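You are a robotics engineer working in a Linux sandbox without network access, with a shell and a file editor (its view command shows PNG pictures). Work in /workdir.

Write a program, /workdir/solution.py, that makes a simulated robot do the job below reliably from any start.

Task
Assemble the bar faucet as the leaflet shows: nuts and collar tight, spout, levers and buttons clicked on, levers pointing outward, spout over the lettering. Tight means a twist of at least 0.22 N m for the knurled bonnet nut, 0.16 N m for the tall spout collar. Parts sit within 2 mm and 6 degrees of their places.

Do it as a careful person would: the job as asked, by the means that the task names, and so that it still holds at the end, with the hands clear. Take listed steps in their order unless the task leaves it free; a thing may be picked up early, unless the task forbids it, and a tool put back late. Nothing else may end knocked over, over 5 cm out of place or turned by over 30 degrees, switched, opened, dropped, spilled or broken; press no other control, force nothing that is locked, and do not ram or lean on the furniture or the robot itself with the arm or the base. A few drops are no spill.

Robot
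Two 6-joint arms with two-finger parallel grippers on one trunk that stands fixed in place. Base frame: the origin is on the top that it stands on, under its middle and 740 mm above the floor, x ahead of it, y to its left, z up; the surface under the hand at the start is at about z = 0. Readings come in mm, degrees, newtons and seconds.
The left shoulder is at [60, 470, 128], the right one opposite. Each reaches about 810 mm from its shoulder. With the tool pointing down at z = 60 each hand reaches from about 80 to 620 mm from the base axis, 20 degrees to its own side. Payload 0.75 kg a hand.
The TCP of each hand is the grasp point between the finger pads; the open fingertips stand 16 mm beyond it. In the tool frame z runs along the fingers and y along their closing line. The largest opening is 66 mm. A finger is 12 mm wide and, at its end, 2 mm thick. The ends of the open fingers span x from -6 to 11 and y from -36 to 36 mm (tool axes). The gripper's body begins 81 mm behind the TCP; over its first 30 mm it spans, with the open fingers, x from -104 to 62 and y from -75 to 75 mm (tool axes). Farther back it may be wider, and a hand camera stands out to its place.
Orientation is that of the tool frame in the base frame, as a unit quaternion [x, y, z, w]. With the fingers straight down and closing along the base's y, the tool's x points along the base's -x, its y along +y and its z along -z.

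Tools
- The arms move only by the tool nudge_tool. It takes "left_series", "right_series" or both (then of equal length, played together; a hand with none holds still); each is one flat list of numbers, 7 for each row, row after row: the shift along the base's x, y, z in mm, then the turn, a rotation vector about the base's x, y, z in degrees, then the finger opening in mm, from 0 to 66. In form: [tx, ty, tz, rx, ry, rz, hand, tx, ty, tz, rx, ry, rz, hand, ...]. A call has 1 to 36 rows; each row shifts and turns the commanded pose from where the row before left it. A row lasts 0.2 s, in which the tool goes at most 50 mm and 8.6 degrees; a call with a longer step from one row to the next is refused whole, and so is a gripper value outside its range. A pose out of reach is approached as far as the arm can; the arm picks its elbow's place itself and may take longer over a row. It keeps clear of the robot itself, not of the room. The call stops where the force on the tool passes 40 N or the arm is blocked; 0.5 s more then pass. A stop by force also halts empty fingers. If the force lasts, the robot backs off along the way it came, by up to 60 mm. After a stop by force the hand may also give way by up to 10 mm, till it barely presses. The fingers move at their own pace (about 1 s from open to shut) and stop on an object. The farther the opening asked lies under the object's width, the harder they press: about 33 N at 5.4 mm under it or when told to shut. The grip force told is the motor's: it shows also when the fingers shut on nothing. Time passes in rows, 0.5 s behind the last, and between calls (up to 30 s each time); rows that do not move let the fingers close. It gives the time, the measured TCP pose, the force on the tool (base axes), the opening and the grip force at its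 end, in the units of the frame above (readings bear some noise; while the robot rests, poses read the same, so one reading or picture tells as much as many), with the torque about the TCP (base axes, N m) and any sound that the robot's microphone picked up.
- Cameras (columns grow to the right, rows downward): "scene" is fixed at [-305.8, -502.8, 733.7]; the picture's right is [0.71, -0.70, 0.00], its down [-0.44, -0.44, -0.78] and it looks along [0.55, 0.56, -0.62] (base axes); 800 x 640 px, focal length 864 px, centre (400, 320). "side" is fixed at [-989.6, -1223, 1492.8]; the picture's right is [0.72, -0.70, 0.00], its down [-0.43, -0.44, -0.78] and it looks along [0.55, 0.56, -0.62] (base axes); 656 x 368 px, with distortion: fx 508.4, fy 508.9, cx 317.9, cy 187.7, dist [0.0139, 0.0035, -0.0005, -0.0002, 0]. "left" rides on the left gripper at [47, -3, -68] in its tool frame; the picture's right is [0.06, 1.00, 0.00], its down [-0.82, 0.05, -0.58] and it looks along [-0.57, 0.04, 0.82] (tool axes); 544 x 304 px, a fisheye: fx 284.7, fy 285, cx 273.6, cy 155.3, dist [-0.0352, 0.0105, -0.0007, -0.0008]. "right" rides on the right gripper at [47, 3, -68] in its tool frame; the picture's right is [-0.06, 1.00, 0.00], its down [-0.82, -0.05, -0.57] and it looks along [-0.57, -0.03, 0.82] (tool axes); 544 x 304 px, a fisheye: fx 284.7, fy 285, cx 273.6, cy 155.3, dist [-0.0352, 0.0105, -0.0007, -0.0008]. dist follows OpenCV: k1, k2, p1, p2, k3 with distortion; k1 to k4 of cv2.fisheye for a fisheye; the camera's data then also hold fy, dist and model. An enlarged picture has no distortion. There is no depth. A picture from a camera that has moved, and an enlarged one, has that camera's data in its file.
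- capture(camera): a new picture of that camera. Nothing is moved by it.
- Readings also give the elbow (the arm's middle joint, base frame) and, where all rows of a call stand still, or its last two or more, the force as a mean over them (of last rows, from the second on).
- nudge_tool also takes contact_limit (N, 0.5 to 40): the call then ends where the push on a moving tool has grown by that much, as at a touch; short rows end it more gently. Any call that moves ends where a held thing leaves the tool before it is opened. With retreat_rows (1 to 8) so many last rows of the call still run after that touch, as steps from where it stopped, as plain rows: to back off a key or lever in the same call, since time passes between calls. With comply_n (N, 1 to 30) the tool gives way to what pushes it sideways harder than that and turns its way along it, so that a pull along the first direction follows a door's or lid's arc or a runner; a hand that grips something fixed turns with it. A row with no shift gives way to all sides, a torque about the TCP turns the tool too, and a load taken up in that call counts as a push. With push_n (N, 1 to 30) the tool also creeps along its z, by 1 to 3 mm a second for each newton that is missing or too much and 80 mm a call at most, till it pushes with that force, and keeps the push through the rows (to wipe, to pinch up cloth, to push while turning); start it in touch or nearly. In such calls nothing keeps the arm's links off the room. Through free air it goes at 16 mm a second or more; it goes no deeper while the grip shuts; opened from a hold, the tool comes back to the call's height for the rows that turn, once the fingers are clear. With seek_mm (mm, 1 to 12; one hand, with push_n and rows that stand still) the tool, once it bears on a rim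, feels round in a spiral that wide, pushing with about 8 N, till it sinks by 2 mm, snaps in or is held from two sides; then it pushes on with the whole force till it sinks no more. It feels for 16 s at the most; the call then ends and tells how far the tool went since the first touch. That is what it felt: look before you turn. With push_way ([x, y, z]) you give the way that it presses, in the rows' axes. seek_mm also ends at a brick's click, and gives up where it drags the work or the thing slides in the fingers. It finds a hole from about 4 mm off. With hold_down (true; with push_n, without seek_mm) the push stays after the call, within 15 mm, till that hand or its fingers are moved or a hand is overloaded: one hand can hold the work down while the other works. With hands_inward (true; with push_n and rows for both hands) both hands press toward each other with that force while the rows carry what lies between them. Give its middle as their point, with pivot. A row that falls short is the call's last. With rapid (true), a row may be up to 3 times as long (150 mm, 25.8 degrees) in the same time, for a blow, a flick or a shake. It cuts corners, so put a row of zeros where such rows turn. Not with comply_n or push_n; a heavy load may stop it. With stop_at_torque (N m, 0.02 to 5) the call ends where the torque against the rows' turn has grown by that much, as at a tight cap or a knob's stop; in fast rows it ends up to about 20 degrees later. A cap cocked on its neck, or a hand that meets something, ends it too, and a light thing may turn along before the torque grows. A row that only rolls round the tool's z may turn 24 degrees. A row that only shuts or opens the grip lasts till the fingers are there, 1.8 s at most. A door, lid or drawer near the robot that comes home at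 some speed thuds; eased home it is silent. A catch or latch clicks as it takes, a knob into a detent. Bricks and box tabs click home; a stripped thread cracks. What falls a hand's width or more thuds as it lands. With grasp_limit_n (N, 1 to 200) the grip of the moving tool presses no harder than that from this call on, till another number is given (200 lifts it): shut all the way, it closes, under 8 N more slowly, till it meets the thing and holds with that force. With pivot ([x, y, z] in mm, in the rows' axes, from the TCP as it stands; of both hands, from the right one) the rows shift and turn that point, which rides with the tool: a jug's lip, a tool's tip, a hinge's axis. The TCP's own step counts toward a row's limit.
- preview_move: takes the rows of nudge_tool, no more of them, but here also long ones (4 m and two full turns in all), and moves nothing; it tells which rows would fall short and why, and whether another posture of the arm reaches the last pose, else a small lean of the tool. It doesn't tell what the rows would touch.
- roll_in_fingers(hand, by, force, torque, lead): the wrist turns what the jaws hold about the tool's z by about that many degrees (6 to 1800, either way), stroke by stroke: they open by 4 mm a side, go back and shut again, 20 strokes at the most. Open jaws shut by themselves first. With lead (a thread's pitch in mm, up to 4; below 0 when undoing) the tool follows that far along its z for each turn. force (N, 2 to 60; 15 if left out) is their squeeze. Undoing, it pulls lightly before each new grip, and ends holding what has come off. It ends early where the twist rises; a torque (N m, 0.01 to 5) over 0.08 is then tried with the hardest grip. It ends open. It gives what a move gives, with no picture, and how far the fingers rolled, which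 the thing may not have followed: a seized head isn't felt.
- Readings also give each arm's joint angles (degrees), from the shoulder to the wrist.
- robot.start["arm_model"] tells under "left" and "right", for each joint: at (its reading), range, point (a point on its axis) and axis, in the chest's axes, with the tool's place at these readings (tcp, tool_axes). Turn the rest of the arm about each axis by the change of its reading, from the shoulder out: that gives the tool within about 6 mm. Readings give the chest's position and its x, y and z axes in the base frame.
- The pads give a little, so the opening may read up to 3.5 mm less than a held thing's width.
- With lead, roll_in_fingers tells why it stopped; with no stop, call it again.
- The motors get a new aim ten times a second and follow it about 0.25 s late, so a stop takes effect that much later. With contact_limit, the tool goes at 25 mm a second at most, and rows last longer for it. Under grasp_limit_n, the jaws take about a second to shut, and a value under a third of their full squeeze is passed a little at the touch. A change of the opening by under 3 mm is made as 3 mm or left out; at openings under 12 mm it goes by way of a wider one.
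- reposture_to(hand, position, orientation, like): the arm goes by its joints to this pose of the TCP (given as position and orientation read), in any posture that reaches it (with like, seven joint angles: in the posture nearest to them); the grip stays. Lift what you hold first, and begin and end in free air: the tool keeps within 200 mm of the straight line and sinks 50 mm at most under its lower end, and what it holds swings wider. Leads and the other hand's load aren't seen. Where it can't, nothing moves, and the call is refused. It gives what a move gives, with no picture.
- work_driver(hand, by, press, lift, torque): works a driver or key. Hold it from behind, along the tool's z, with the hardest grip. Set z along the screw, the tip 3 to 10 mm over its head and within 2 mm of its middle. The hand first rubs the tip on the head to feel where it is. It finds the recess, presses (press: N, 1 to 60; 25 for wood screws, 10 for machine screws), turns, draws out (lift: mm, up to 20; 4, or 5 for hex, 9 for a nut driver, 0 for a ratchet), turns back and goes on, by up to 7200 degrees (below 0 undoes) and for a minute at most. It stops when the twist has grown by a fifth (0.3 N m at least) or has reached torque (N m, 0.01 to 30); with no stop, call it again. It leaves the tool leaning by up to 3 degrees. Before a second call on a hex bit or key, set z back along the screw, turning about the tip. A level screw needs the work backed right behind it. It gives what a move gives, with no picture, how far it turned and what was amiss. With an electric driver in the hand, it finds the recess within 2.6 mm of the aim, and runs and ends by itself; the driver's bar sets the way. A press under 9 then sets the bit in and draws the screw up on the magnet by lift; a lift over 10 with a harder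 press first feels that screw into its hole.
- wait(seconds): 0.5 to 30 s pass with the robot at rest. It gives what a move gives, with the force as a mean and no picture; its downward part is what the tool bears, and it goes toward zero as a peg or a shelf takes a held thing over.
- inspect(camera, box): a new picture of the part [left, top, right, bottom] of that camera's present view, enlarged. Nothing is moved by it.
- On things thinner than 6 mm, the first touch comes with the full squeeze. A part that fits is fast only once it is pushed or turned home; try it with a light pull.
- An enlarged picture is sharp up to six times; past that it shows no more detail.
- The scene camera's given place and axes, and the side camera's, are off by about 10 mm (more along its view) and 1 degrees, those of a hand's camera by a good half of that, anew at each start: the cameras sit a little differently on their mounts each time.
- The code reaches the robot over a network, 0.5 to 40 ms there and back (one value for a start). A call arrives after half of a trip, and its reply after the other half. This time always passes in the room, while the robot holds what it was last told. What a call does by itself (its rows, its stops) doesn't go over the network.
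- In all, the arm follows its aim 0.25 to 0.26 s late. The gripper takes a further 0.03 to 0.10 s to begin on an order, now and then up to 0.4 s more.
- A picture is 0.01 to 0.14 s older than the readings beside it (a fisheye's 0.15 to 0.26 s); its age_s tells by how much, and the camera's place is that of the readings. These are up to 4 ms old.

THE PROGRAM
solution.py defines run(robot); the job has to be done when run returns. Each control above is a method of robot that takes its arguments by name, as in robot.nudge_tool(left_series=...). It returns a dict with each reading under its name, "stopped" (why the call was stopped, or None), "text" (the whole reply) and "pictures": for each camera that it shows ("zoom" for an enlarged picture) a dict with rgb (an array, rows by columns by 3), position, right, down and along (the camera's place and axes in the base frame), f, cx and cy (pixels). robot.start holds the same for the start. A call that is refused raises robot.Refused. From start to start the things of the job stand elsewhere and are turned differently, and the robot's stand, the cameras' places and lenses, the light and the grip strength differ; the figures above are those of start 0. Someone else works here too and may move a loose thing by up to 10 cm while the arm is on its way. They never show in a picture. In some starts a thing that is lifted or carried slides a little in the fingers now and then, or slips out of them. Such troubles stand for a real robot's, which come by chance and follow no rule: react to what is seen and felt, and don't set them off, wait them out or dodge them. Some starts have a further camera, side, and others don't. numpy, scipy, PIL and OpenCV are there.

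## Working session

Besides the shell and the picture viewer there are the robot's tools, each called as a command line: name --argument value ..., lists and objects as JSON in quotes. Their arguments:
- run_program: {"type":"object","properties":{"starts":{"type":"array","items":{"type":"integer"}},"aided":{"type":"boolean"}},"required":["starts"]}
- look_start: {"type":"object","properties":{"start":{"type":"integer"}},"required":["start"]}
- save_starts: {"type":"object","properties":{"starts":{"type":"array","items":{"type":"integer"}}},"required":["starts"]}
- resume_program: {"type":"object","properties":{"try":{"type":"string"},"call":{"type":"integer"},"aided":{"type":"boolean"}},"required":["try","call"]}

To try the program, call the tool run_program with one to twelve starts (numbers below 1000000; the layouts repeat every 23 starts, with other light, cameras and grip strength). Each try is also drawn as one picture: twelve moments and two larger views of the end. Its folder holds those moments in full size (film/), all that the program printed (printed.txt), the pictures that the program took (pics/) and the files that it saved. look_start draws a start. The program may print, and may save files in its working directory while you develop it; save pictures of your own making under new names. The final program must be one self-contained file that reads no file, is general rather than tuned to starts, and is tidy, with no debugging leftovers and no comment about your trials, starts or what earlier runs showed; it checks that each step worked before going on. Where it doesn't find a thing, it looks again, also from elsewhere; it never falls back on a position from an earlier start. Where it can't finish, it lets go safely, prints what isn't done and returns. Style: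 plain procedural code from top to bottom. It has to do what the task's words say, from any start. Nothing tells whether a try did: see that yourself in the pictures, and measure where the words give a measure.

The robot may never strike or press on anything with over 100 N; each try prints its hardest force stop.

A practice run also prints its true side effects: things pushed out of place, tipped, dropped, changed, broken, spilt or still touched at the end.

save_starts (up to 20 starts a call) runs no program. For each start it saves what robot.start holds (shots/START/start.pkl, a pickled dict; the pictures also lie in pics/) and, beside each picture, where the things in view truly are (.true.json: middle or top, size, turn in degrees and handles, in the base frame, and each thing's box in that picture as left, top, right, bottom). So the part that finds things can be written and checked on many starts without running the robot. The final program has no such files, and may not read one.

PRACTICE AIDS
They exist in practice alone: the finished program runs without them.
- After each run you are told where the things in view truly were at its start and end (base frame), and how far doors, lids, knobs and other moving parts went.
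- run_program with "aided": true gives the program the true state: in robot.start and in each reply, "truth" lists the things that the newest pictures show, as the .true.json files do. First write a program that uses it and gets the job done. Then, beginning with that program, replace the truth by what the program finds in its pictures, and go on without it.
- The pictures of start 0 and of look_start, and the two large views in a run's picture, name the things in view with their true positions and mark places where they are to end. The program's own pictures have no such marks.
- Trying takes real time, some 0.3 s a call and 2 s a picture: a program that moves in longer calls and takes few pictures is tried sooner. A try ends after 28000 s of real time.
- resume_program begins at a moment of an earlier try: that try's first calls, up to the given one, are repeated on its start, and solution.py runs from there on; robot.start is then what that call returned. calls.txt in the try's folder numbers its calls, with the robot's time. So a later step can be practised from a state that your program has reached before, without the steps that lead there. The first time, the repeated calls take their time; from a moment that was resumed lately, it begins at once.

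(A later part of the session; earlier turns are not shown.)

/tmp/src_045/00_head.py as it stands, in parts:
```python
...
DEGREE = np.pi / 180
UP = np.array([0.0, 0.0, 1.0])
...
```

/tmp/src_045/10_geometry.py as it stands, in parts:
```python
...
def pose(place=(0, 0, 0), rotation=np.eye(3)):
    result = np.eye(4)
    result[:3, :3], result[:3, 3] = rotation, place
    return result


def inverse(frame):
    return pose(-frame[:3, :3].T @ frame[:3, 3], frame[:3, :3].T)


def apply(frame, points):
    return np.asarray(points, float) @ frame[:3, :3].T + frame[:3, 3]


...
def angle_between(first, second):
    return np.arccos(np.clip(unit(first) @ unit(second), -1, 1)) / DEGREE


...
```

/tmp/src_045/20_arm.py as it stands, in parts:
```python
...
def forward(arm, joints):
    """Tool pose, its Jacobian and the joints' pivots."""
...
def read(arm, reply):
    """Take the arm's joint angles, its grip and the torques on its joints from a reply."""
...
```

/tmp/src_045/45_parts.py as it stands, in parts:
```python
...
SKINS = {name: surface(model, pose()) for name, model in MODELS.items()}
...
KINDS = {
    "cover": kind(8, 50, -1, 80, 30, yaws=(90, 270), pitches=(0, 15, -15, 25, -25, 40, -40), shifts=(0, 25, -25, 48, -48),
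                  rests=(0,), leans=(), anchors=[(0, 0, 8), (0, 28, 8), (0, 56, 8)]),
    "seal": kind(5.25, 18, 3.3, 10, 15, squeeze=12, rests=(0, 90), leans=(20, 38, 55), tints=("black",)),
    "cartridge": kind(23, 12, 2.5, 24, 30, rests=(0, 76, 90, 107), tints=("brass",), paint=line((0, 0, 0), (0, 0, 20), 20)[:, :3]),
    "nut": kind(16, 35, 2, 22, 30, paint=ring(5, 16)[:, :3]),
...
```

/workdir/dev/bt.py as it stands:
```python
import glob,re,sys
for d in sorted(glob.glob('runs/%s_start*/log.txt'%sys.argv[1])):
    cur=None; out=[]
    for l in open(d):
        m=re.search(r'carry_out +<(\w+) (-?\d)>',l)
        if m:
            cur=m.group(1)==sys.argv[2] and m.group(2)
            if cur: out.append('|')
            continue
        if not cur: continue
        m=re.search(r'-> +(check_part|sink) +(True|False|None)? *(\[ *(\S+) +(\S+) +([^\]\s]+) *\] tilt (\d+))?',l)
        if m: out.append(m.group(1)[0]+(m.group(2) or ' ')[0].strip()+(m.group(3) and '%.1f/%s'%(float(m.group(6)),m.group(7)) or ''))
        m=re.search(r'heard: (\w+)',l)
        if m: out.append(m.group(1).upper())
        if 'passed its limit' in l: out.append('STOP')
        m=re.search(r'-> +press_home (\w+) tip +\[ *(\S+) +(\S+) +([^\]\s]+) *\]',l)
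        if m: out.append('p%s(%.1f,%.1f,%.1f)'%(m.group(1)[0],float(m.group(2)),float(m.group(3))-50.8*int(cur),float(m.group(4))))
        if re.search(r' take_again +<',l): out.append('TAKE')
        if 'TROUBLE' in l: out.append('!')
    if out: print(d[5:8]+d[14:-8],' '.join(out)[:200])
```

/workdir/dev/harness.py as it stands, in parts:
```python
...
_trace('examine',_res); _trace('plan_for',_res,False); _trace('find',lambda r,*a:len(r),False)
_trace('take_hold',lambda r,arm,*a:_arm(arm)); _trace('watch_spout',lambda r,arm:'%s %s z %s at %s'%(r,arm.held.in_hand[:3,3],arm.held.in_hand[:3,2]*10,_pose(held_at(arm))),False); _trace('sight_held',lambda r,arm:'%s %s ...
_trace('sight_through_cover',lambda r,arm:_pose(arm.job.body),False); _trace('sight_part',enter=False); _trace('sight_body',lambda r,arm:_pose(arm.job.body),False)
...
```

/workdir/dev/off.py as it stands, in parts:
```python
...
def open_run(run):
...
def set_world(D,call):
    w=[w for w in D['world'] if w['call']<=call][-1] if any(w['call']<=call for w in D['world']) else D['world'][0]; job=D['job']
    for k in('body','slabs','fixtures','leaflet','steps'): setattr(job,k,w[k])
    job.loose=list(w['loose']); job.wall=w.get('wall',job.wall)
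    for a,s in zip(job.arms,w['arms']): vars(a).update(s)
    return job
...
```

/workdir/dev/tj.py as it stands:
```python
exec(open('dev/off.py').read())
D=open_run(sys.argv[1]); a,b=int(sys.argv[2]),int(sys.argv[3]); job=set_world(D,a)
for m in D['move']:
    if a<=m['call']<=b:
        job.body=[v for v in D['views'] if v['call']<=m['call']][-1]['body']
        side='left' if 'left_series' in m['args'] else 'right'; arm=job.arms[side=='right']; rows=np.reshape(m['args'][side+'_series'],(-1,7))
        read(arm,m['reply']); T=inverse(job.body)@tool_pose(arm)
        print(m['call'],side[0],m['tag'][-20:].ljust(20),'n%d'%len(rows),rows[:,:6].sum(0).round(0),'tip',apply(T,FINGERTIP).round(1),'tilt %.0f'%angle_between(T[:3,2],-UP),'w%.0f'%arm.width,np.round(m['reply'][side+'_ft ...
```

```bash
cd /workdir && python dev/tj.py 046_start325 1062 1080; echo; python dev/tj.py 046_start325 1094 1124; echo; n=$(grep "carry_out *<spout" runs/046_start326/log.txt | head -1 | sed 's/#\([0-9]*\).*/\1/'); echo $n; ./lg 046_start326 $((n+25)) $((n+150)) | grep -v "fit " | head -50
```

```text
1062 r ring_over/bring_over n2 [  5.   3. -12.  -2.   2.   1.] tip [-1.   7.1 89.7] tilt 50 w13 [-12. -11.  -4.] el 96  
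1063 r spou0:put_on/sink    n3 [ -1.  -2. -11.  -0.   0.   0.] tip [-1.   7.5 85.3] tilt 50 w13 [2. 1. 5.] el 97  
1064 r spou0:put_on/sink    n3 [-0. -0. -7.  0.  0. -0.] tip [-0.3  6.6 77.9] tilt 50 w13 [2. 1. 7.] el 97  
1065 r spou0:put_on/sink    n3 [-3.  2. -7.  0.  0.  0.] tip [-0.5  6.8 70.4] tilt 51 w13 [1. 0. 4.] el 99  
1066 r spou0:put_on/sink    n3 [-1.  0. -7. -0.  0.  0.] tip [-0.7  6.7 63.7] tilt 50 w13 [4. 1. 6.] el 99  
1067 r spou0:put_on/sink    n3 [-0.  0. -7. -0.  0.  0.] tip [-0.9  6.8 54.5] tilt 50 w13 [-1. -2.  2.] el 100  
1068 r spou0:put_on/sink    n3 [-0.  0. -7.  0.  0. -0.] tip [-0.4  7.3 47.8] tilt 50 w13 [ 2. -2.  5.] el 99  
1069 r spou0:put_on/sink    n2 [-1. -0. -3.  0. -0. -0.] tip [-0.1  7.8 47.2] tilt 51 w13 [ 6.  1. 10.] el 100  
1070 r spou0:put_on/sink    n2 [-1. -1. -2. -1. -0.  0.] tip [-0.1  7.8 47.1] tilt 51 w13 [8. 4. 9.] el 100  
1071 r :leave_on/press_home n6 [ -1. -12. -26.  -5.  -2.   3.] tip [-1.4  4.1 44.1] tilt 49 w13 [ 4.  8. 18.] el 100  
1072 r :leave_on/press_home n6 [ -2.  -6. -12.  -2.  -1.   1.] tip [-1.6  1.9 41.3] tilt 48 w13 [ 4. 13. 22.] el 101  
1073 r :leave_on/press_home n6 [ -1.  -7. -12.  -2.  -1.   1.] tip [-1.9  1.6 40.8] tilt 47 w13 [ 4. 16. 25.] el 100  
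1074 r :leave_on/press_home n6 [ -2.  -6. -16.  -2.   0.   1.] tip [-1.8  1.6 40.8] tilt 47 w13 [-4. -3. -1.] el 100  STOP
1075 r :leave_on/press_home n6 [-11. -18. -55.  -6.   3.   1.] tip [-1.5  1.4 40.9] tilt 48 w13 [-4. -2. -4.] el 101  STOP
1076 r :leave_on/press_home n6 [-12. -16. -58.  -6.   5.  -0.] tip [-0.6  1.3 40.4] tilt 48 w13 [-5. -4. -1.] el 101  STOP
1077 r :leave_on/press_home n6 [-5. 20. 25.  8.  9. -7.] tip [ 1.4 16.2 54.8] tilt 55 w13 [ 8. -0. -3.] el 103  
1078 r pou0:put_on/leave_on n2 [0. 0. 0. 0. 0. 0.] tip [-1.5 20.1 58. ] tilt 56 w26 [ 4.  3. -4.] el 103  
1079 r pou0:put_on/leave_on n3 [ 4. -4. -6. -1. -2. -0.] tip [ 2.2 18.7 55.9] tilt 56 w26 [ 8.  8. -2.] el 103  
1080 r pou0:put_on/leave_on n9 [  1. -51.  42.   1.  -0.   0.] tip [ -2.2 -29.6  96.7] tilt 56 w26 [ 8. 12. -3.] el 108  

1094 r take_again/take_hold n2 [0. 0. 0. 0. 0. 0.] tip [-1.5  0.7 44.9] tilt 47 w13 [-0. -5.  3.] el 102  
1095 r ry_out/turn_straight n7 [ 9.  3.  6.  3.  1. 20.] tip [-0.3  0.5 44.9] tilt 48 w13 [-12. -14.   0.] el 91  
1096 r ry_out/turn_straight n2 [-3.  3.  0.  0.  0.  0.] tip [-0.3  0.9 44.9] tilt 48 w13 [-12. -20.   2.] el 91  
1097 r :leave_on/press_home n6 [  2. -17. -33.  -6.  -3.   2.] tip [-0.9 -0.5 43.5] tilt 46 w13 [ 1.  3. 21.] el 90  
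1098 r :leave_on/press_home n6 [  1.  -8. -13.  -3.  -1.   1.] tip [-0.9 -3.2 39.6] tilt 44 w13 [ 2.  9. 24.] el 90  
1099 r :leave_on/press_home n6 [  1.  -8. -12.  -2.  -1.   1.] tip [ 0.  -4.4 37.9] tilt 43 w13 [ 4. 18. 27.] el 90  
1100 r :leave_on/press_home n6 [ -0.  -7. -14.  -2.  -0.   1.] tip [ 0.5 -6.4 36.1] tilt 43 w13 [-5. -4. -3.] el 90  STOP
1101 r :leave_on/press_home n6 [-10. -18. -57.  -7.   4.   1.] tip [ 0.7 -6.4 36.2] tilt 43 w13 [-8. -7. -4.] el 90  STOP
1102 r :leave_on/press_home n6 [-12. -15. -53.  -6.   4.   0.] tip [ 1.2 -6.3 36.5] tilt 45 w13 [0. 0. 2.] el 91  STOP
1103 r :leave_on/press_home n6 [-15.  30.  31.  10.  10.  -6.] tip [-9.2 20.4 55.5] tilt 55 w13 [ 0. -5. -3.] el 93  
1104 r rn_straight/leave_on n2 [0. 0. 0. 0. 0. 0.] tip [-9.7 24.5 61.4] tilt 56 w26 [-2. -3. -3.] el 93  
1105 r rn_straight/leave_on n3 [ 2. -5. -8. -2. -2.  1.] tip [-7.8 21.  55.4] tilt 54 w26 [ 4.  2. -2.] el 93  
1106 r rn_straight/leave_on n9 [ 13. -48.  43.   1.  -1.   0.] tip [  0.9 -26.   96.2] tilt 55 w26 [10. 13. -2.] el 96  
1107 r pou0:carry_out/check n16 [-79.  12. 114. -34. -27.  -3.] tip [-73.3  -6.7 219.8] tilt 19 w66 [ -7. -20. -15.] el 54  
1110 r take_again/take_hold n13 [  57.   -7. -124.   30.   17.   -5.] tip [  2.8 -42.7  90.9] tilt 48 w34 [11. 13.  0.] el 104  
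1112 r take_again/take_hold n8 [  2.  19. -42.  -2.   2.  -2.] tip [  0.6 -28.4  57.8] tilt 47 w34 [ -9. -13.  -1.] el 104  
1113 r take_again/take_hold n4 [ 1. 11. -3.  0. -0. -0.] tip [  1.3 -16.4  53.8] tilt 47 w34 [ -8. -14.  -1.] el 102  
1114 r take_again/take_hold n2 [-0.  3. -2.  0.  0. -0.] tip [  1.2 -12.1  53.4] tilt 48 w34 [ -3. -10.   2.] el 101  
1116 r take_again/take_hold n4 [ 2.  5. -8. -0.  2.  0.] tip [ 0.3 -8.5 44.6] tilt 48 w34 [ -9. -11.   1.] el 101  
1117 r take_again/take_hold n3 [-1.  6. -2.  0. -0.  0.] tip [ 3.  -2.4 41.3] tilt 48 w34 [ -9. -13.  -1.] el 99  
1118 r take_again/take_hold n2 [-3. -0.  0. -0.  0.  1.] tip [ 0.6 -1.7 40.9] tilt 48 w34 [-6. -8.  1.] el 99  
1119 r take_again/take_hold n2 [0. 0. 0. 0. 0. 0.] tip [-0.9 -1.4 41.5] tilt 48 w13 [-7. -9.  0.] el 99  
1120 r ry_out/turn_straight n5 [-1.  2. 16.  1. -1. -5.] tip [-0.4  0.1 41.5] tilt 48 w13 [10.  8. -3.] el 101  
1121 r ry_out/turn_straight n2 [-0.  2. -0.  1. -1. -0.] tip [-0.   1.3 41.3] tilt 48 w13 [ 5.  3. -3.] el 101  
1122 r :leave_on/press_home n6 [ -4. -10. -38.  -5.   0.   2.] tip [-0.6 -0.7 40.6] tilt 48 w13 [ 3.  6. 10.] el 101  
1123 r :leave_on/press_home n6 [ -2.  -5. -19.  -3.   0.   1.] tip [ 0.2 -2.3 37.8] tilt 47 w13 [ 7. 11. 17.] el 101 snap 
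1124 r :leave_on/press_home n6 [ 7. 15. 38.  6.  1. -3.] tip [ 0.1 -1.5 37.2] tilt 47 w13 [ -3. -17.   5.] el 101  

1106
#1131 v416 -> sight_body [321.4 11. 71.8] tilt 0 yaw -2
#1135 v418 -> watch_spout True [-11.7 0.1 22.1] z [7.7 0. -6.4] at [-1. -0.7 86.4] tilt 3 yaw 1 cpu 2.2
#1141 v420 -> watch_spout True [-10.4 0.6 21.1] z [7.6 -0. -6.5] at [-0.7 -0.1 75.6] tilt 1 yaw -0
#1143 v420 -> bring_over [0.6 0. 73.1] tilt 0 yaw -0 cpu 3.7
#1153 v420 -> sink False [0.4 0.3 32.1] tilt 0 yaw 0 w 13.0 tq [-1.5 -5.3 0.2 -0. -0.3 -0. ]
#1158 v422 -> watch_spout True [-11.5 0.6 21.5] z [7.7 0. -6.3] at [-3.5 1.4 88.1] tilt 1 yaw 1
#1161 v423 -> sight_body [321.5 11. 71.9] tilt 0 yaw -3
#1165 v425 -> watch_spout True [-11.4 -0.1 21.1] z [7.7 -0. -6.4] at [1. -3.1 88.5] tilt 0 yaw -2
#1170 v427 -> watch_spout True [-11.4 0.1 21.3] z [7.6 -0. -6.5] at [-0. 1.4 80.7] tilt 1 yaw -1 cpu 2.3
#1172 v427 -> bring_over [-0.3 -0.6 72. ] tilt 0 yaw 0 cpu 3.3
#1180 v427 -> sink True [0.1 -0.1 31.2] tilt 0 yaw 0 w 13.0 tq [-0.8 -3.5 0.8 0.1 -0.4 0. ]
#1184 v427 !! stopped in row 4 (right hand): the force on the tool passed its limit at 44 N (the readings are from after the stop)
#1185 v427 !! stopped in row 6 (right hand): the force on the tool passed its limit at 40 N (the readings are from after the stop)
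#1187 v427 -> press_home False tip [1. 9. 42.]
#1190 v427 check <spout 0> right
#1193 v428 -> sight_body [321.5 17.4 71.9] tilt 0 yaw -3
#1194 v429 -> check_part [-0.4 0.2 26.2] tilt 2 yaw -5
#1194 v429 take_again <spout 0> [-0.4 0.2 26.2] tilt 2 yaw -5
#1195 v429 take_hold left ( spout [321.1 17.6 98.1] tilt 2 yaw -8 m4.0) grip [0. 11.1 23.6] sl48 open 34
#1207 v431 -> take_hold w 13.0 tq [-0.1 -2.8 0.7 -0.1 0.1 -0. ]
#1207 v431 turn_straight left <spout 0>
#1213 v431 !! stopped in row 6 (left hand): the force on the tool passed its limit at 51 N (the readings are from after the stop)
#1213 v431 recover <spout 0>
#1213 v431 free_hand left
#1215 v431 free_hand right
#1215 v431 regain_body left
#1218 v433 carry_out <spout 0>
#1218 v433 check <spout 0> None
#1220 v434 -> sight_body [322.4 17.4 71.7] tilt 0 yaw -3
#1221 v435 -> check_part [-1. -0.2 28. ] tilt 2 yaw -10
#1221 v435 take_again <spout 0> [-1. -0.2 28. ] tilt 2 yaw -10
#1222 v435 take_hold right ( spout [321.5 17.2 99.7] tilt 2 yaw -14 m4.0) grip [2.9 -10.7 23.6] sl48 open 34
#1232 v437 -> take_hold w 12.8 tq [-0.5 -1.6 -0.9 0. 0.3 0. ]
#1232 v437 turn_straight right <spout 0>
#1235 v437 !! heard: snap
#1236 v437 -> press_home True tip [-1.7 1.6 39.8]
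#1239 v437 check <spout 0> right
#1241 v438 -> sight_body [321.6 17.1 71.9] tilt 0 yaw -3
#1242 v439 -> check_part [-0. 0. 27.8] tilt 0 yaw -0
#1242 v439 finish 
#1242 v439 free_hand left
#1243 v439 free_hand right
```

```bash
cd /workdir && for r in 040 041 044 045; do python dev/bt.py $r spout; done; ls runs | tail -60 | tr '\n' ' '
```

```text
04031 | sT27.8/0 SNAP pT(-0.7,4.0,40.9) c25.8/1
04032 | sT27.7/0 SNAP pT(0.1,3.9,40.8) c27.9/0
04033 | sT28.1/0 SNAP pT(-0.0,3.9,38.7) c26.4/1
04034 | sT28.5/0 SNAP pT(1.3,2.4,41.8) c26.8/0
04036 | sT26.9/0 SNAP pT(-0.6,4.4,40.4) c26.6/1
04040 | sT27.6/0 SNAP pT(-0.5,1.8,40.2) c27.5/0
04042 | sT27.7/0 SNAP pT(-0.5,3.5,40.0) c26.8/0
04045 | sT28.6/0 SNAP pT(-0.7,4.2,41.2) c26.6/1
04048 | sT27.8/0 SNAP pT(0.3,4.2,41.4) c27.0/0
04059 | sT28.4/0 SNAP pT(0.1,4.3,41.0) c27.2/0
04065 | sF62.9/1 sT27.9/0 SNAP pT(-0.3,3.1,40.6) c27.2/0
04068 | sT28.0/0 SNAP pT(0.1,3.7,40.5) c27.1/0
041100 | ! | sT27.0/0 SNAP pT(-0.1,0.1,39.9) c26.4/1
041102 | ! | ! | sT28.5/0 SNAP pT(0.7,-0.8,38.7) c25.9/1
041103 | ! | sT28.1/0 SNAP pT(0.2,0.7,39.5) c27.6/0
041104 | ! | sT27.2/0 SNAP pT(-0.1,3.7,39.4) c27.2/0
041106 | ! | ! | sT28.6/0 SNAP pT(0.6,-4.6,40.1) c25.7/1
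041107 | ! | ! | ! | ! | ! | ! | ! | ! | ! | ! | ! | sT28.9/0 SNAP pT(0.6,-1.3,40.6) c26.6/1
041108 | ! | sT28.6/0 SNAP pT(-1.3,-0.1,45.5) c27.3/0
041109 | ! | ! | ! | ! | ! | ! | sT28.1/0 SNAP pT(-0.6,-4.1,40.3) c28.1/0 TAKE POP SNAP pT(-0.0,-2.5,41.7) c27.4/0
041110 | ! | ! | STOP ! STOP ! STOP ! | ! | STOP ! | ! | STOP ! | ! | STOP ! | ! | ! | STOP !
041111 | ! | sT27.8/0 SNAP POP pF(-1.9,1.7,41.6) c26.3/1 TAKE SNAP pT(0.3,1.1,38.4) c27.1/0
044234 | sT28.0/0 SNAP pT(-0.3,2.6,41.4) c26.9/0
044242 | sT28.3/0 SNAP pT(-0.3,3.3,41.5) c27.7/0
044243 | sT27.5/0 SNAP pT(-0.4,3.9,41.3) c27.1/0
044245 | sT29.0/0 SNAP pT(-0.5,3.2,40.6) c27.1/0
045300 | sT28.2/0 SNAP pT(-0.4,4.5,39.8) c26.1/0
045302 | sF66.3/1 sT26.8/0 SNAP pT(-1.1,3.0,42.3) c25.8/0
045303 | sT27.3/0 SNAP pT(-0.6,5.0,40.0) c26.8/0
045304 | sT27.7/0 SNAP pT(-0.2,4.5,40.5) c26.1/0
045305 | sF64.0/1 sT27.6/0 SNAP pT(-0.4,2.3,40.8) c27.6/0
045306 | sT31.0/0 STOP pF(0.8,5.7,47.7) c25.5/1 TAKE STOP STOP pF(-5.3,12.2,44.3) c28.0/2 TAKE SNAP pT(0.5,-0.9,39.9) c25.7/1
045307 | sT27.8/0 SNAP POP pF(-0.4,1.3,42.7) c27.0/2 TAKE SNAP pT(0.3,1.5,40.9) c26.1/0
045308 | sT27.4/0 SNAP pT(0.8,4.4,41.5) c28.2/0
045317 | sF66.0/1 sT26.2/1 SNAP pT(0.3,5.3,40.9) c27.3/0
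041_start101 041_start102 041_start103 041_start104 041_start105 041_start106 041_start107 041_start108 041_start109 041_start110 041_start111 042_start230 042_start231 042_start232 042_start233 042_start234 042_start235 042_start236 042_start237 042_start238 042_start239 042_start240 042_start241 043_start242 043_start243 043_start244 043_start245 043_start246 043_start247 043_start248 043_start249 043_start250 043_start251 043_start252 043_start257 044_start234 044_start242 044_start243 044_start245 044_start248 045_start300 045_start301 045_start302 045_start303 045_start304 045_start305 045_start306 045_start307 045_start308 045_start309 045_start310 045_start317 046_start320 046_start321 046_start322 046_start323 046_start324 046_start325 046_start326 046_start327 
```

```bash
cd /workdir && for r in 045_start306 046_start320 046_start321 046_start322 046_start323 046_start324 046_start325 046_start326 046_start327; do echo $r $(awk '/carry_out/{on=($0~/<seal 0>/)} on&&/check_seal|push_in|-> sink|TROUBLE/{printf "%s; ", $0}' runs/$r/log.txt | sed -e 's/  */ /g; s/ cpu [0-9.]*//g; s/tq \[[^]]*\]//g; s/#[0-9]* //g; s/ yaw -*[0-9]*//g' | cut -c1-420); done
```

```text
045_start306 v151 -> sink True [ 0.7 -0. 4. ] tilt 1 w 16.8 ; v153 -> check_seal [ 0. 0. -21.] tilt 0;
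046_start320 v170 -> sink True [-0.6 -0.6 2.6] tilt 0 w 17.0 ; v172 -> check_seal [ 0. 0. -21.] tilt 0;
046_start321 v150 -> sink True [ 1.8 -0. 1.7] tilt 1 w 16.8 ; v152 -> check_seal [0. 0. 0.] tilt 0; v154 -> check_seal [0. 0. 0.] tilt 0; v156 -> check_seal [0. 0. 0.] tilt 0; v156 push_in <seal 0>; v159 -> check_seal [ 0. 0. -21.] tilt 0;
046_start322 v151 -> sink True [ 0.4 -1.8 2.9] tilt 0 w 17.0 ; v153 -> check_seal [ 0. 0. -21.] tilt 0;
046_start323 v137 -> sink True [-0.9 0.8 3.3] tilt 0 w 16.8 ; v139 -> check_seal [ 0. 0. -21.] tilt 0;
046_start324 v159 -> sink True [0.7 0.7 3.2] tilt 0 w 16.9 ; v161 -> check_seal [0. 0. 0.] tilt 0; v163 -> check_seal [0. 0. 0.] tilt 0; v165 -> check_seal [0. 0. 0.] tilt 0; v165 push_in <seal 0>; v168 -> check_seal [ 0. 0. -21.] tilt 0;
046_start325 v150 -> sink False [-0.2 -0.6 4.5] tilt 1 w 16.8 ; v152 -> check_seal [0. 0. 0.] tilt 0; v154 -> check_seal [0. 0. 0.] tilt 0; v156 -> check_seal [0. 0. 0.] tilt 0; v156 push_in <seal 0>; v159 -> check_seal [0. 0. 0.] tilt 0; v161 -> check_seal [0. 0. 0.] tilt 0; v163 -> check_seal [0. 0. 0.] tilt 0; v163 push_in <seal 0>; v166 -> check_seal [ 0. 0. -21.] tilt 0;
046_start326 v178 -> sink True [ 0.5 -0.8 3.9] tilt 0 w 17.1 ; v180 -> check_seal [0. 0. 0.] tilt 0; v182 -> check_seal [0. 0. 0.] tilt 0; v184 -> check_seal [0. 0. 0.] tilt 0; v184 push_in <seal 0>; v187 -> check_seal [0. 0. 0.] tilt 0; v189 -> check_seal [0. 0. 0.] tilt 0; v191 -> check_seal [0. 0. 0.] tilt 0; v191 push_in <seal 0>; v194 -> check_seal [ 0. 0. -21.] tilt 0;
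046_start327 v141 -> sink True [1.3 0.4 2.4] tilt 1 w 16.8 ; v143 -> check_seal [ 0. 0. -21.] tilt 0;
```

```bash
cd /workdir && cat dev/sv.py; ls runs/046_start325 | head -20; for r in 045_start306 046_start325 046_start326 046_start324; do grep -E "carry_out +<(collar|lever 1)" runs/$r/log.txt | head -2; done
```

```text
# montage of a run's views: sv.py run "selection" [size] [x: no fits]; draws the best fit made on each
exec(open('dev/off.py').read())
D=open_run(sys.argv[1]); N=len(D['views']); sel=eval(sys.argv[2]); S=int(sys.argv[3]) if len(sys.argv)>3 else 300; ims=[]
if isinstance(sel,str): sel=[i for i,e in enumerate(D['views']) if sel in e['tag']]
for i in sel:
    v=get_view(D,i%N); im=draw(v,None,None); t='%d #%d %s'%(i%N,D['views'][i]['call'],v.tag[:5]+v.tag[5:].split('/')[-1])
    fs=[f for f in D['fits'] if i%N==f['views'][-1] and f['found']]
    if fs:
        f=max(fs,key=lambda f:(f['found'].merit/100-.2)*f['found'].count**.5); t+=' %s %.2f'%(f.get('name','')[:4],f['found'].score)
        if len(sys.argv)<=4: draw(v,f['model'],f['found'].pose,im)
    ims.append(text(cv2.resize(im,(S,S*im.shape[0]//im.shape[1]),interpolation=cv2.INTER_AREA if S<im.shape[1] else cv2.INTER_CUBIC),t))
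grid(ims,max(1,1500//S),'m0.png')
calls.txt
film
film.png
log.pkl
log.txt
pics
printed.txt
solution.py
#630 v257  carry_out  <collar 0>
#752 v289  carry_out  <lever 1>
#670 v253  carry_out  <collar 0>
#756 v272  carry_out  <lever 1>
#731 v291  carry_out  <collar 0>
#862 v317  carry_out  <lever 1>
#631 v250  carry_out  <collar 0>
#739 v274  carry_out  <lever 1>
```

```bash
cd /workdir && python dev/sv.py 046_start325 "[152,156,159,163,166]" 300 x; cp m0.png ma.png; python dev/sv.py 046_start326 "[180,184,187,191,194]" 300 x; cp m0.png mb.png; python dev/sv.py 045_start306 "[153]" 300 x; cp m0.png mc.png; python dev/sv.py 046_start324 "[161,168]" 300 x; cp m0.png md.png; python -c "
import cv2,numpy as np
a,b,c,d=[cv2.imread('m%s.png'%k) for k in 'abcd']
W=1500
def pad(x): return np.hstack([x,np.zeros((x.shape[0],W-x.shape[1],3),np.uint8)]) if x.shape[1]<W else x[:,:W]
e=np.hstack([c[:300,:300],d[:300,:600]])
cv2.imwrite('m1.png',np.vstack([pad(a),pad(b),pad(e)]))"
```

```text
(no output)
```

View /workdir/m1.png

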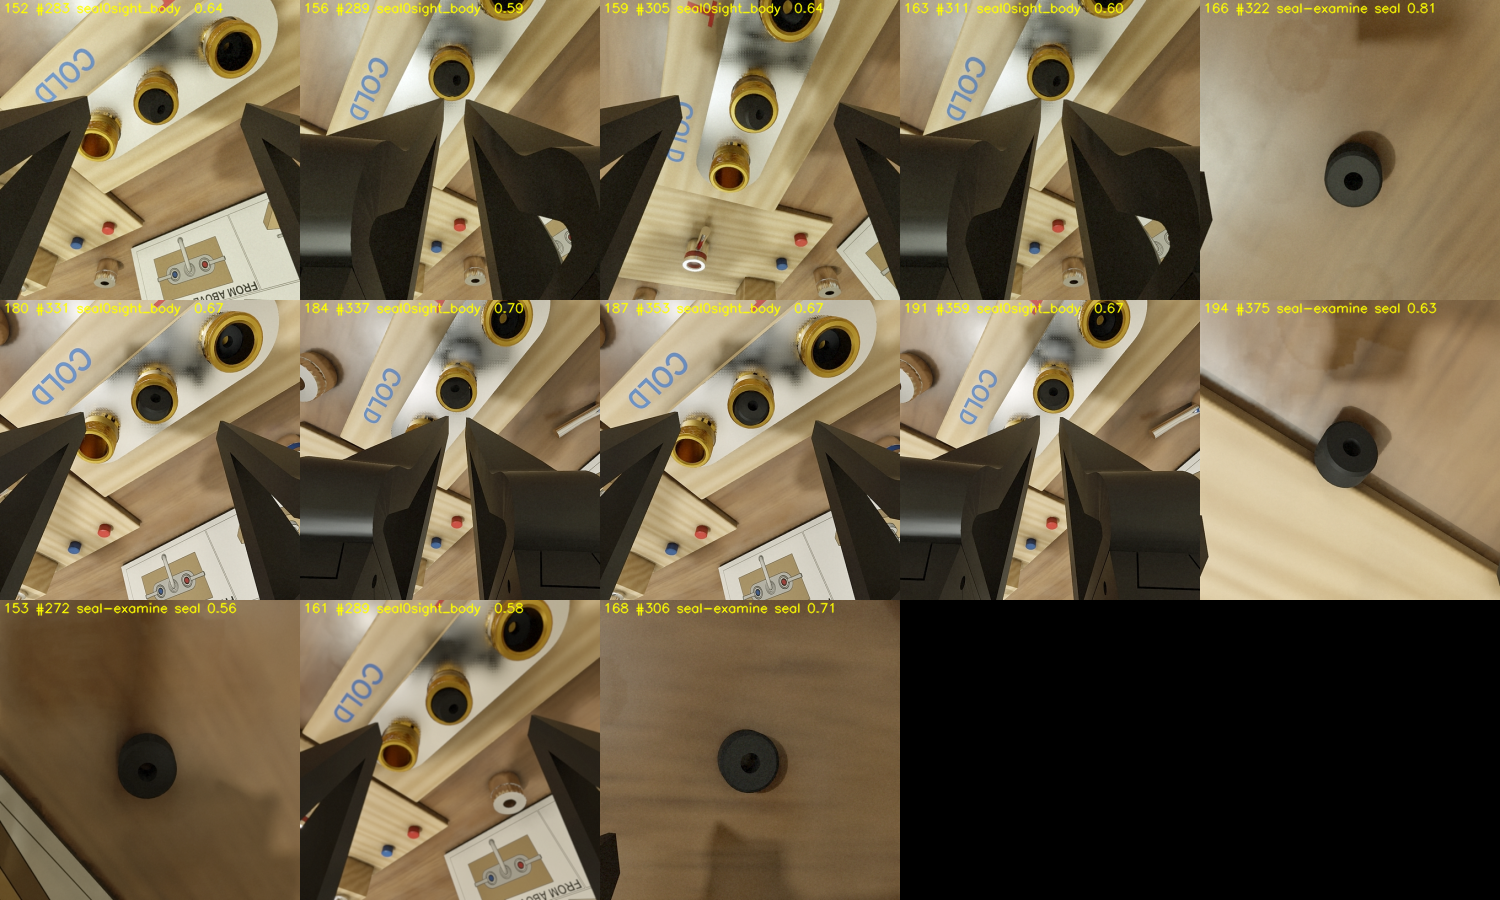

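```bash
cd /workdir && python dev/sv.py 046_start325 "[151,158,164,165]" 375 x; cp m0.png ma.png; python dev/sv.py 046_start326 "[179,186,192,193]" 375 x; cp m0.png mb.png; python dev/sv.py 045_start306 "[151,152]" 375 x; cp m0.png mc.png; python dev/sv.py 046_start324 "[160,167]" 375 x; cp m0.png md.png; python -c "
import cv2,numpy as np
a,b,c,d=[cv2.imread('m%s.png'%k) for k in 'abcd']
W=1500
def pad(x): return np.hstack([x,np.zeros((x.shape[0],W-x.shape[1],3),np.uint8)]) if x.shape[1]<W else x[:,:W]
e=np.hstack([c[:375,:750],d[:375,:750]])
cv2.imwrite('m1.png',np.vstack([pad(a),pad(b),pad(e)]))"; python dev/tj.py 046_start325 286 318 | grep -E "stand_over|push_in"; python dev/tj.py 046_start326 335 366 | grep -E "stand_over|push_in"
```

```text
288 l 0:push_in/stand_over n29 [  12.    6.    9.    0.    1. -122.] tip [ 0.9 -0.  43.1] tilt 0 w9 [-12.  21.  -6.] el 49  
290 l 0:push_in/stand_over n7 [ -5.   0. -31.   1.   0.  -1.] tip [-1.2  1.4 13.4] tilt 0 w9 [ 3. -6.  6.] el 55  
291 l 0:push_in/stand_over n4 [  1.  -1. -10.  -1.  -0.   0.] tip [-2.2 -1.4  5.8] tilt 0 w8 [ 0. -1.  6.] el 56  
292 l 0:push_in/stand_over n3 [ 4.  3. -6.  0. -0.  1.] tip [-2.  -2.1  4.7] tilt 0 w8 [  4. -14.  16.] el 57  
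293 l 0:push_in/stand_over n3 [ 3. -1.  7. -1. -1.  0.] tip [-1.8 -2.2  4.6] tilt 1 w8 [  4. -17.  13.] el 57  
294 l 0:push_in/stand_over n3 [ 2.  1. -2.  1.  0. -0.] tip [-1.7 -2.2  4.5] tilt 1 w8 [  4. -16.  14.] el 58  
295 l 0:push_in/stand_over n3 [ 4. -2.  1. -0. -0.  0.] tip [ 0.4 -4.4  5.9] tilt 1 w8 [-7.  3.  7.] el 57  
296 l 0:push_in/stand_over n3 [-1.  4. -6.  1.  0.  1.] tip [ 0.6 -4.3  5.7] tilt 1 w8 [ -0. -13.  12.] el 57  
297 l 0:push_in/stand_over n3 [ 0.  2. -3.  1.  0.  0.] tip [ 0.7 -4.   5.6] tilt 1 w9 [-13.  10.   4.] el 56  
298 l 0:push_in/stand_over n3 [-0.  3. -6.  1.  0. -1.] tip [-0.6 -3.4  3.9] tilt 1 w9 [  4. -24.  19.] el 57  
299 l 0:push_in/stand_over n3 [ 2. -0.  8. -0. -0.  0.] tip [-0.6 -3.3  3.8] tilt 1 w9 [  5. -25.  14.] el 57  
300 l l0:carry_out/push_in n9 [ 2. -4. 67. -1. -1.  0.] tip [15.1  6.4 61.8] tilt 2 w7 [-13.  22.  -8.] el 45  
301 l l0:carry_out/push_in n2 [0. 0. 0. 0. 0. 0.] tip [15.2  6.3 62.1] tilt 2 w66 [-5.  9. -4.] el 45  
310 l 0:push_in/stand_over n21 [ 14.  -2. -15.   3.   1. -87.] tip [ 0.7 -1.2 40.2] tilt 0 w9 [-12.  22.  -6.] el 50  
312 l 0:push_in/stand_over n7 [ -2.   3. -30.   1.   0.  -0.] tip [-1.   3.1  9.5] tilt 1 w9 [  4. -10.   6.] el 56  
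313 l 0:push_in/stand_over n3 [-2. -4. -8. -1. -0.  0.] tip [-1.3 -1.6  6.1] tilt 0 w9 [ 4. -7.  7.] el 56  
314 l 0:push_in/stand_over n3 [ 4.  3. -6.  0.  0.  1.] tip [-1.9 -2.3  4.4] tilt 1 w8 [  3. -10.  13.] el 57  
315 l 0:push_in/stand_over n3 [ 2.  2. -5.  0.  0. -1.] tip [-1.9 -2.2  4.2] tilt 1 w8 [  5. -16.  17.] el 57  
316 l 0:push_in/stand_over n3 [ 4. -3. 11. -1. -1.  1.] tip [ 0.1 -3.4  6.1] tilt 1 w9 [ 2. -3.  2.] el 56  STOP
317 l l0:carry_out/push_in n9 [-1.  1. 54.  1.  0.  0.] tip [-0.5 -2.7 61.9] tilt 1 w8 [-12.  22.  -8.] el 46  
318 l l0:carry_out/push_in n2 [0. 0. 0. 0. 0. 0.] tip [-0.4 -2.8 62.2] tilt 1 w66 [-4.  9. -4.] el 46  
336 l 0:push_in/stand_over n29 [  -0.   -7.    3.    1.   -8. -119.] tip [ 2.2  0.5 43.1] tilt 0 w9 [-9. 15. -4.] el 52  
338 l 0:push_in/stand_over n7 [ -5.   0. -32.   0.   0.  -0.] tip [-2.7  2.   9.3] tilt 1 w9 [  8. -12.   8.] el 59  
339 l 0:push_in/stand_over n3 [ 5. -0. -8. -1. -1.  1.] tip [0.4 0.6 7.5] tilt 0 w9 [  6. -13.  14.] el 59  
340 l 0:push_in/stand_over n3 [ 1. -2. -4. -0. -0.  1.] tip [ 1.2 -1.7  7.2] tilt 1 w9 [  6. -10.  17.] el 60  
341 l 0:push_in/stand_over n3 [ 0. -0.  6. -0. -0. -0.] tip [ 1.4 -1.8  7.2] tilt 1 w9 [ 3. -5.  9.] el 60  
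342 l 0:push_in/stand_over n3 [-3.  0. -7.  1.  0. -0.] tip [ 1.5 -1.9  7.2] tilt 1 w9 [ 1. -0. 10.] el 60  
343 l 0:push_in/stand_over n3 [-1.  1. -0.  0.  0.  0.] tip [ 1.3 -1.9  7.2] tilt 1 w9 [ 1. -1.  8.] el 60  
344 l 0:push_in/stand_over n3 [ 1.  3. -7.  1.  1. -0.] tip [ 1.  -1.6  7.2] tilt 1 w9 [-7. 12.  6.] el 60  
345 l 0:push_in/stand_over n3 [-0.  1.  1. -0.  0. -0.] tip [ 0.9 -1.6  7.1] tilt 1 w9 [ 11. -21.  18.] el 60  
346 l 0:push_in/stand_over n3 [ 3. -5.  8. -1. -0. -0.] tip [ 0.9 -1.5  7.5] tilt 1 w9 [-12.  20.   2.] el 60  
347 l 0:push_in/stand_over n3 [-1.  2. -4.  0.  0.  1.] tip [ 0.8 -1.5  7.5] tilt 1 w9 [-4.  5.  6.] el 60  
348 l l0:carry_out/push_in n9 [-0. -0. 70. -1. -1. -1.] tip [ 1.1 -0.5 68.1] tilt 1 w9 [-12.  22.  -8.] el 49  
349 l l0:carry_out/push_in n2 [0. 0. 0. 0. 0. 0.] tip [ 1.1 -0.6 67.9] tilt 1 w66 [1. 0. 2.] el 48  
358 l 0:push_in/stand_over n29 [  -4.   -8.    3.    1.   -9. -119.] tip [-1.2 -0.1 44. ] tilt 0 w10 [-11.  21.  -5.] el 53  
360 l 0:push_in/stand_over n7 [  3.   3. -32.   0.   0.   0.] tip [ 1.1  0.8 15.3] tilt 0 w10 [ 1. -5.  6.] el 58  
361 l 0:push_in/stand_over n4 [ -3.  -2. -12.   0.   0.   0.] tip [ 0.2 -0.7  7.2] tilt 0 w10 [ 4. -5. 10.] el 59  
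362 l 0:push_in/stand_over n3 [ 3.  2. -7.  0.  0. -0.] tip [ 0.7 -1.1  6.9] tilt 1 w10 [-1. -2. 15.] el 59  
363 l 0:push_in/stand_over n3 [ 1. -2.  7. -1. -1.  1.] tip [ 1.  -1.6  6.7] tilt 1 w10 [  5. -10.  15.] el 60  
364 l 0:push_in/stand_over n3 [ 1. -1.  4. -1. -0. -1.] tip [ 1.6 -2.2  6.4] tilt 1 w11 [ 5. -9. 13.] el 60  
365 l 0:push_in/stand_over n3 [-1.  1. -4.  1.  0. -0.] tip [ 1.7 -2.5  6.3] tilt 1 w10 [-3.  3.  9.] el 60  
366 l 0:push_in/stand_over n3 [-1.  2.  1.  0.  0.  1.] tip [ 1.8 -2.4  6.3] tilt 1 w10 [  4. -10.  10.] el 60  
```

View /workdir/m1.png

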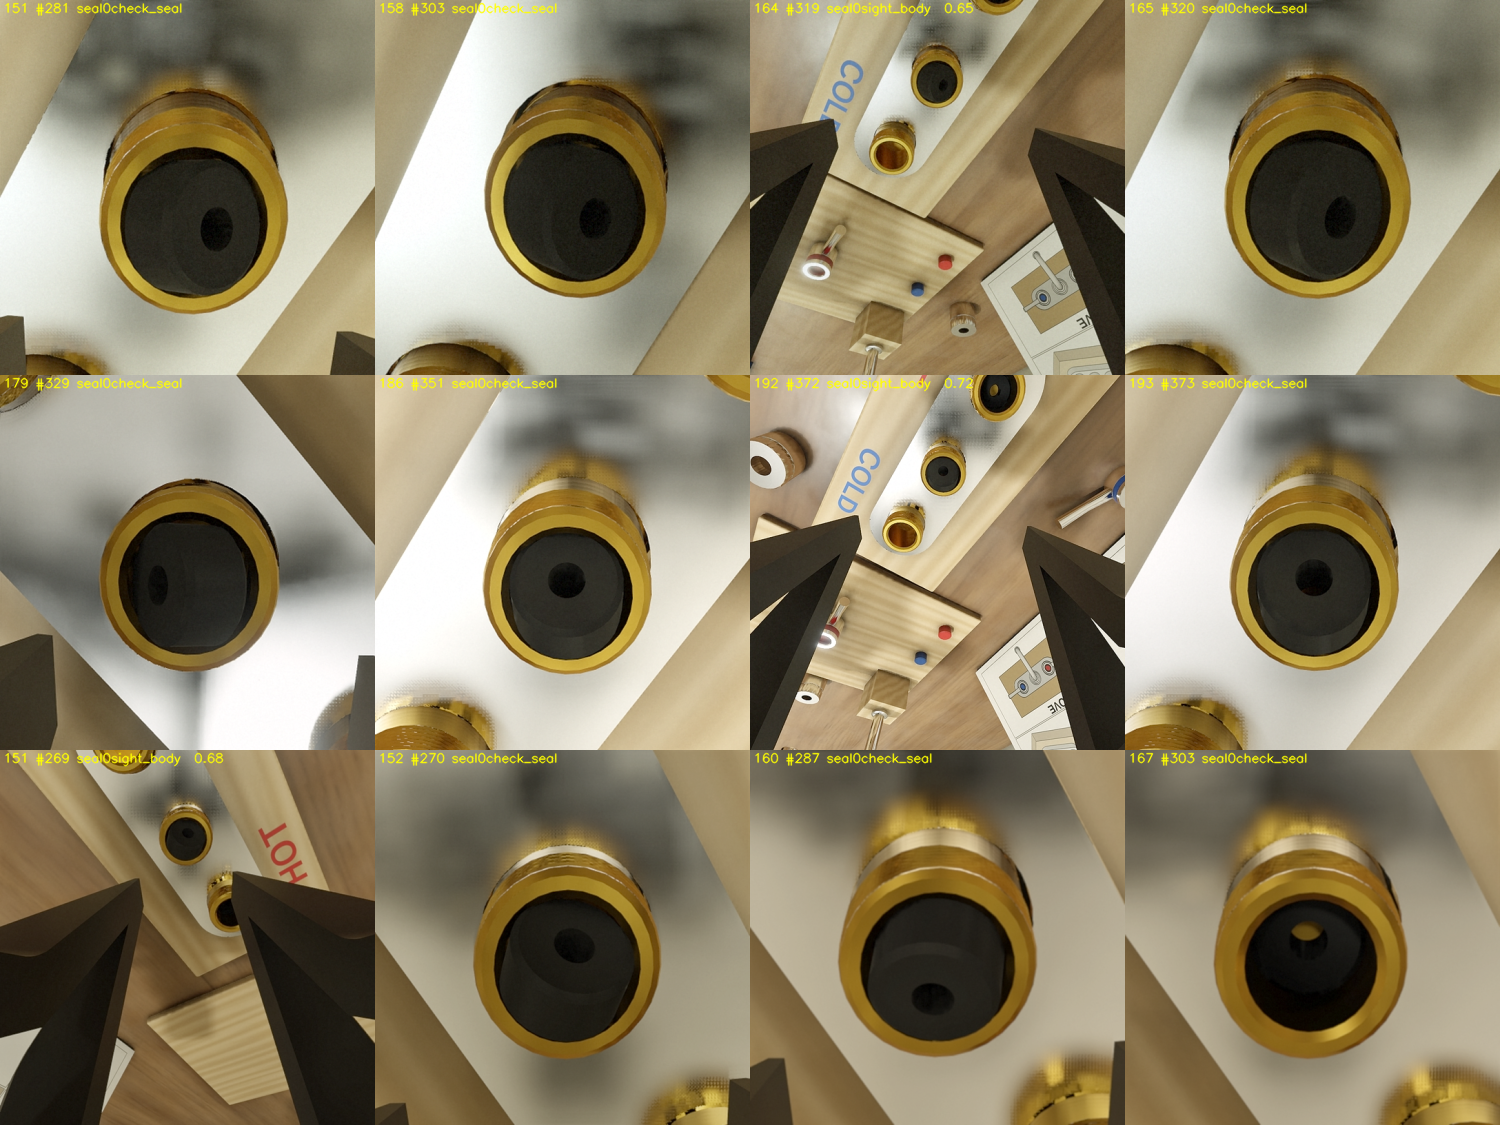

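```bash
cd /workdir && cat dev/off.py; cat > /tmp/a1.py <<'E'
exec(open('dev/off.py').read())
import glob,collections
out=collections.defaultdict(list); but=[]
for d in sorted(glob.glob('runs/04[0456]_start*')):
    try: D=open_run(d[5:])
    except Exception as e: print(d,e); continue
    job=set_world(D,10**6)
    for f in D['fits']:
        if not f['found']: continue
        t=f['tag'].split('/')[-1].split(':')[-1]
        if t=='sight_held':
            e=D['views'][f['views'][-1]]; arm=job.arms[e['side']=='right']
            tool=forward(arm,e['joints']+e['offsets'])[0]; k=f['name']
            if k not in KINDS or f['found'].score<0.27: continue
            ih=inverse(tool)@f['found'].pose; w=KINDS[k].width/2
            dist=cKDTree(apply(ih,SKINS[k])).query([(3.5,w,10),(3.5,-w,10)])[0].max()
            out[k].append((round(dist,1),round(f['found'].score,2),d[5:],f['views'][-1]))
        if t=='check_part' and f['tag'].startswith('butt'):
            but.append((round(f['found'].score,2),round(np.sqrt(f['cov'][3,3])/DEGREE),round(angle_between(f['found'].pose[:3,2],UP)),d[5:].replace('_start','_'),f['views'][-1]))
for k,v in out.items():
    v.sort(); print(k,len(v),np.percentile([x[0] for x in v],[50,90,99]),v[-5:])
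first=sorted(b for b in but if b[1]==1); print(len(first)); print([b for b in first if 0.3<b[0]<0.66])
print(np.percentile([b[0] for b in first if b[0]>0.5],[1,5,25,50]))
E
python /tmp/a1.py
```

```text
import pickle,glob,sys,time,os
sys.path.insert(0,'dev')
from plot import *
exec(''.join(open(f).read() for f in sorted(glob.glob('src/*.py'))))
np.set_printoptions(precision=2,suppress=True,linewidth=170)
def draw(v,model,frame,im=None,col=(0,255,0),sc=1,gamma=.75,all=False):
    if im is None: im=cv2.resize((255*(v.rgb[...,::-1]/255.)**gamma).astype(np.uint8),None,fx=sc,fy=sc,interpolation=cv2.INTER_CUBIC if sc>1 else cv2.INTER_AREA)
    if model is not None and frame is not None:
        px=project(v,visible_edges(v,model,frame)[:,:3]) if all else edges_in_picture(v,model,frame)[1]
        for u in (px+.5)*sc-.5:
            if abs(u).max()<4000: cv2.circle(im,(int(u[0]*16),int(u[1]*16)),12,col,-1,cv2.LINE_AA,4)
    return im
def text(im,t,y=12): cv2.putText(im,t,(3,y),0,0.42,(0,255,255),1,cv2.LINE_AA); return im
def open_run(run):
    d=glob.glob('runs/%s'%run)[0]; D=dict(view=[],fit=[],move=[],world=[],start=[],dir=d); f=open(d+'/log.pkl','rb')
    while True:
        try: k,x=pickle.load(f); D[k].append(x)
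        except Exception: break
    D['start']=D['start'][-1]['start']; D['views']=D['view']; D['fits']=D['fit']
    for f in D['fits']:
        if isinstance(f['model'],str): f['name']=f['model']; f['model']=MODELS.get(f['model'],BARE_BODY)
    D['files']=sorted((p for p in glob.glob(d+'/pics/*.png') if not os.path.basename(p).startswith('000')),key=lambda p:int(os.path.basename(p).split('_')[0]))
    job=D['job']=Record(robot=Record(start=D['start']),body=np.eye(4),snaps=0,surveys=1,wall=575.,tried_grips=[],lost_at=None,dropped_at=None); job.arms=[make_arm(job,s) for s in('left','right')]
    return D
def set_world(D,call):
    w=[w for w in D['world'] if w['call']<=call][-1] if any(w['call']<=call for w in D['world']) else D['world'][0]; job=D['job']
    for k in('body','slabs','fixtures','leaflet','steps'): setattr(job,k,w[k])
    job.loose=list(w['loose']); job.wall=w.get('wall',job.wall)
    for a,s in zip(job.arms,w['arms']): vars(a).update(s)
    return job
def get_view(D,i):
    e=D['views'][i]; a=D['job'].arms[e['side']=='right']
    for k in('joints','width','offsets','mount','table'): setattr(a,k,e[k])
    d=e['shift']-a.shift; a.shift=a.shift+d; a.pivots=a.pivots+d; a.home=pose(d)@a.home
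    rgb=cv2.imread(D['files'][e['n']-1])[...,::-1].copy() if e['n'] else D['start']['pictures'][e['side']]['rgb']
    v=make_view(a,{**e['pic'],'rgb':rgb}); v.rgb=rgb; v.tag=e['tag']; v.index=i; v.body=e['body']; return v
def true_things(start):
    import json
    seen={}
    for f in glob.glob('/workdir/shots/%d/pics/*.true.json'%(start%23)):
        for t in json.load(open(f))['things']: seen[t['name'],tuple(t['centre'])]=t
    return list(seen.values())
cover 115 [2.3  3.   3.49] [(np.float64(3.3), np.float64(0.75), '044_start245', 110), (np.float64(3.4), np.float64(0.73), '046_start321', 115), (np.float64(3.4), np.float64(0.74), '044_start248', 118), (np.float64(3.5), np.float64(0.69), '046_start321', 116), (np.float64(3.5), np.float64(0.77), '046_start321', 113)]
seal 405 [1.2 2.  2.8] [(np.float64(2.8), np.float64(0.56), '045_start304', 178), (np.float64(2.8), np.float64(0.65), '045_start309', 131), (np.float64(2.9), np.float64(0.66), '044_start234', 147), (np.float64(3.0), np.float64(0.65), '044_start234', 148), (np.float64(3.4), np.float64(0.56), '045_start304', 177)]
cartridge 455 [1.5 2.1 2.3] [(np.float64(2.3), np.float64(0.61), '045_start301', 223), (np.float64(2.3), np.float64(0.62), '045_start301', 227), (np.float64(2.3), np.float64(0.62), '045_start308', 172), (np.float64(2.3), np.float64(0.62), '045_start308', 176), (np.float64(2.4), np.float64(0.57), '045_start307', 165)]
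nut 332 [1.4  2.59 3.07] [(np.float64(3.0), np.float64(0.59), '045_start317', 229), (np.float64(3.1), np.float64(0.35), '046_start320', 628), (np.float64(3.2), np.float64(0.47), '046_start320', 552), (np.float64(3.7), np.float64(0.34), '046_start320', 634), (np.float64(4.2), np.float64(0.36), '046_start320', 632)]
collar 218 [2.5  3.2  3.48] [(np.float64(3.3), np.float64(0.57), '044_start242', 255), (np.float64(3.4), np.float64(0.57), '045_start300', 227), (np.float64(3.5), np.float64(0.54), '040_start42', 264), (np.float64(3.5), np.float64(0.69), '044_start234', 237), (np.float64(3.6), np.float64(0.59), '045_start300', 228)]
lever 224 [1.6 2.5 3. ] [(np.float64(2.9), np.float64(0.63), '040_start32', 269), (np.float64(3.0), np.float64(0.57), '045_start306', 314), (np.float64(3.0), np.float64(0.66), '040_start32', 271), (np.float64(3.0), np.float64(0.79), '046_start326', 338), (np.float64(3.1), np.float64(0.67), '040_start32', 272)]
button 303 [1.2  2.2  4.69] [(np.float64(4.4), np.float64(0.41), '046_start327', 301), (np.float64(4.7), np.float64(0.53), '046_start327', 299), (np.float64(10.6), np.float64(0.52), '046_start327', 302), (np.float64(14.6), np.float64(0.29), '046_start327', 302), (np.float64(18.1), np.float64(0.5), '046_start327', 301)]
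168
[(np.float64(0.31), 1, 0, '046_327', 294), (np.float64(0.32), 1, 1, '046_327', 344), (np.float64(0.33), 1, 0, '044_248', 282), (np.float64(0.33), 1, 1, '046_324', 317), (np.float64(0.34), 1, 0, '046_323', 295), (np.float64(0.35), 1, 0, '044_248', 285), (np.float64(0.35), 1, 0, '044_248', 287), (np.float64(0.35), 1, 0, '046_320', 822), (np.float64(0.35), 1, 0, '046_321', 374), (np.float64(0.35), 1, 0, '046_321', 376), (np.float64(0.35), 1, 0, '046_323', 297), (np.float64(0.36), 1, 0, '046_326', 399), (np.float64(0.38), 1, 0, '046_320', 824), (np.float64(0.38), 1, 0, '046_321', 378), (np.float64(0.38), 1, 0, '046_323', 323), (np.float64(0.39), 1, 0, '046_326', 401), (np.float64(0.4), 1, 0, '046_325', 325), (np.float64(0.43), 1, 0, '040_31', 360), (np.float64(0.43), 1, 0, '046_325', 322), (np.float64(0.43), 1, 0, '046_327', 346), (np.float64(0.44), 1, 0, '046_323', 320), (np.float64(0.47), 1, 0, '046_321', 357), (np.float64(0.47), 1, 0, '046_324', 319), (np.float64(0.57), 1, 1, '046_322', 348), (np.float64(0.59), 1, 1, '040_31', 342), (np.float64(0.6), 1, 1, '045_302', 328), (np.float64(0.61), 1, 1, '045_305', 352), (np.float64(0.63), 1, 1, '040_48', 282), (np.float64(0.64), 1, 0, '044_242', 334), (np.float64(0.64), 1, 0, '044_245', 323), (np.float64(0.65), 1, 0, '040_31', 363), (np.float64(0.65), 1, 0, '040_34', 358), (np.float64(0.65), 1, 0, '040_48', 301), (np.float64(0.65), 1, 0, '040_59', 319), (np.float64(0.65), 1, 0, '045_303', 409), (np.float64(0.65), 1, 1, '040_45', 517)]
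[0.59 0.65 0.69 0.71]
```

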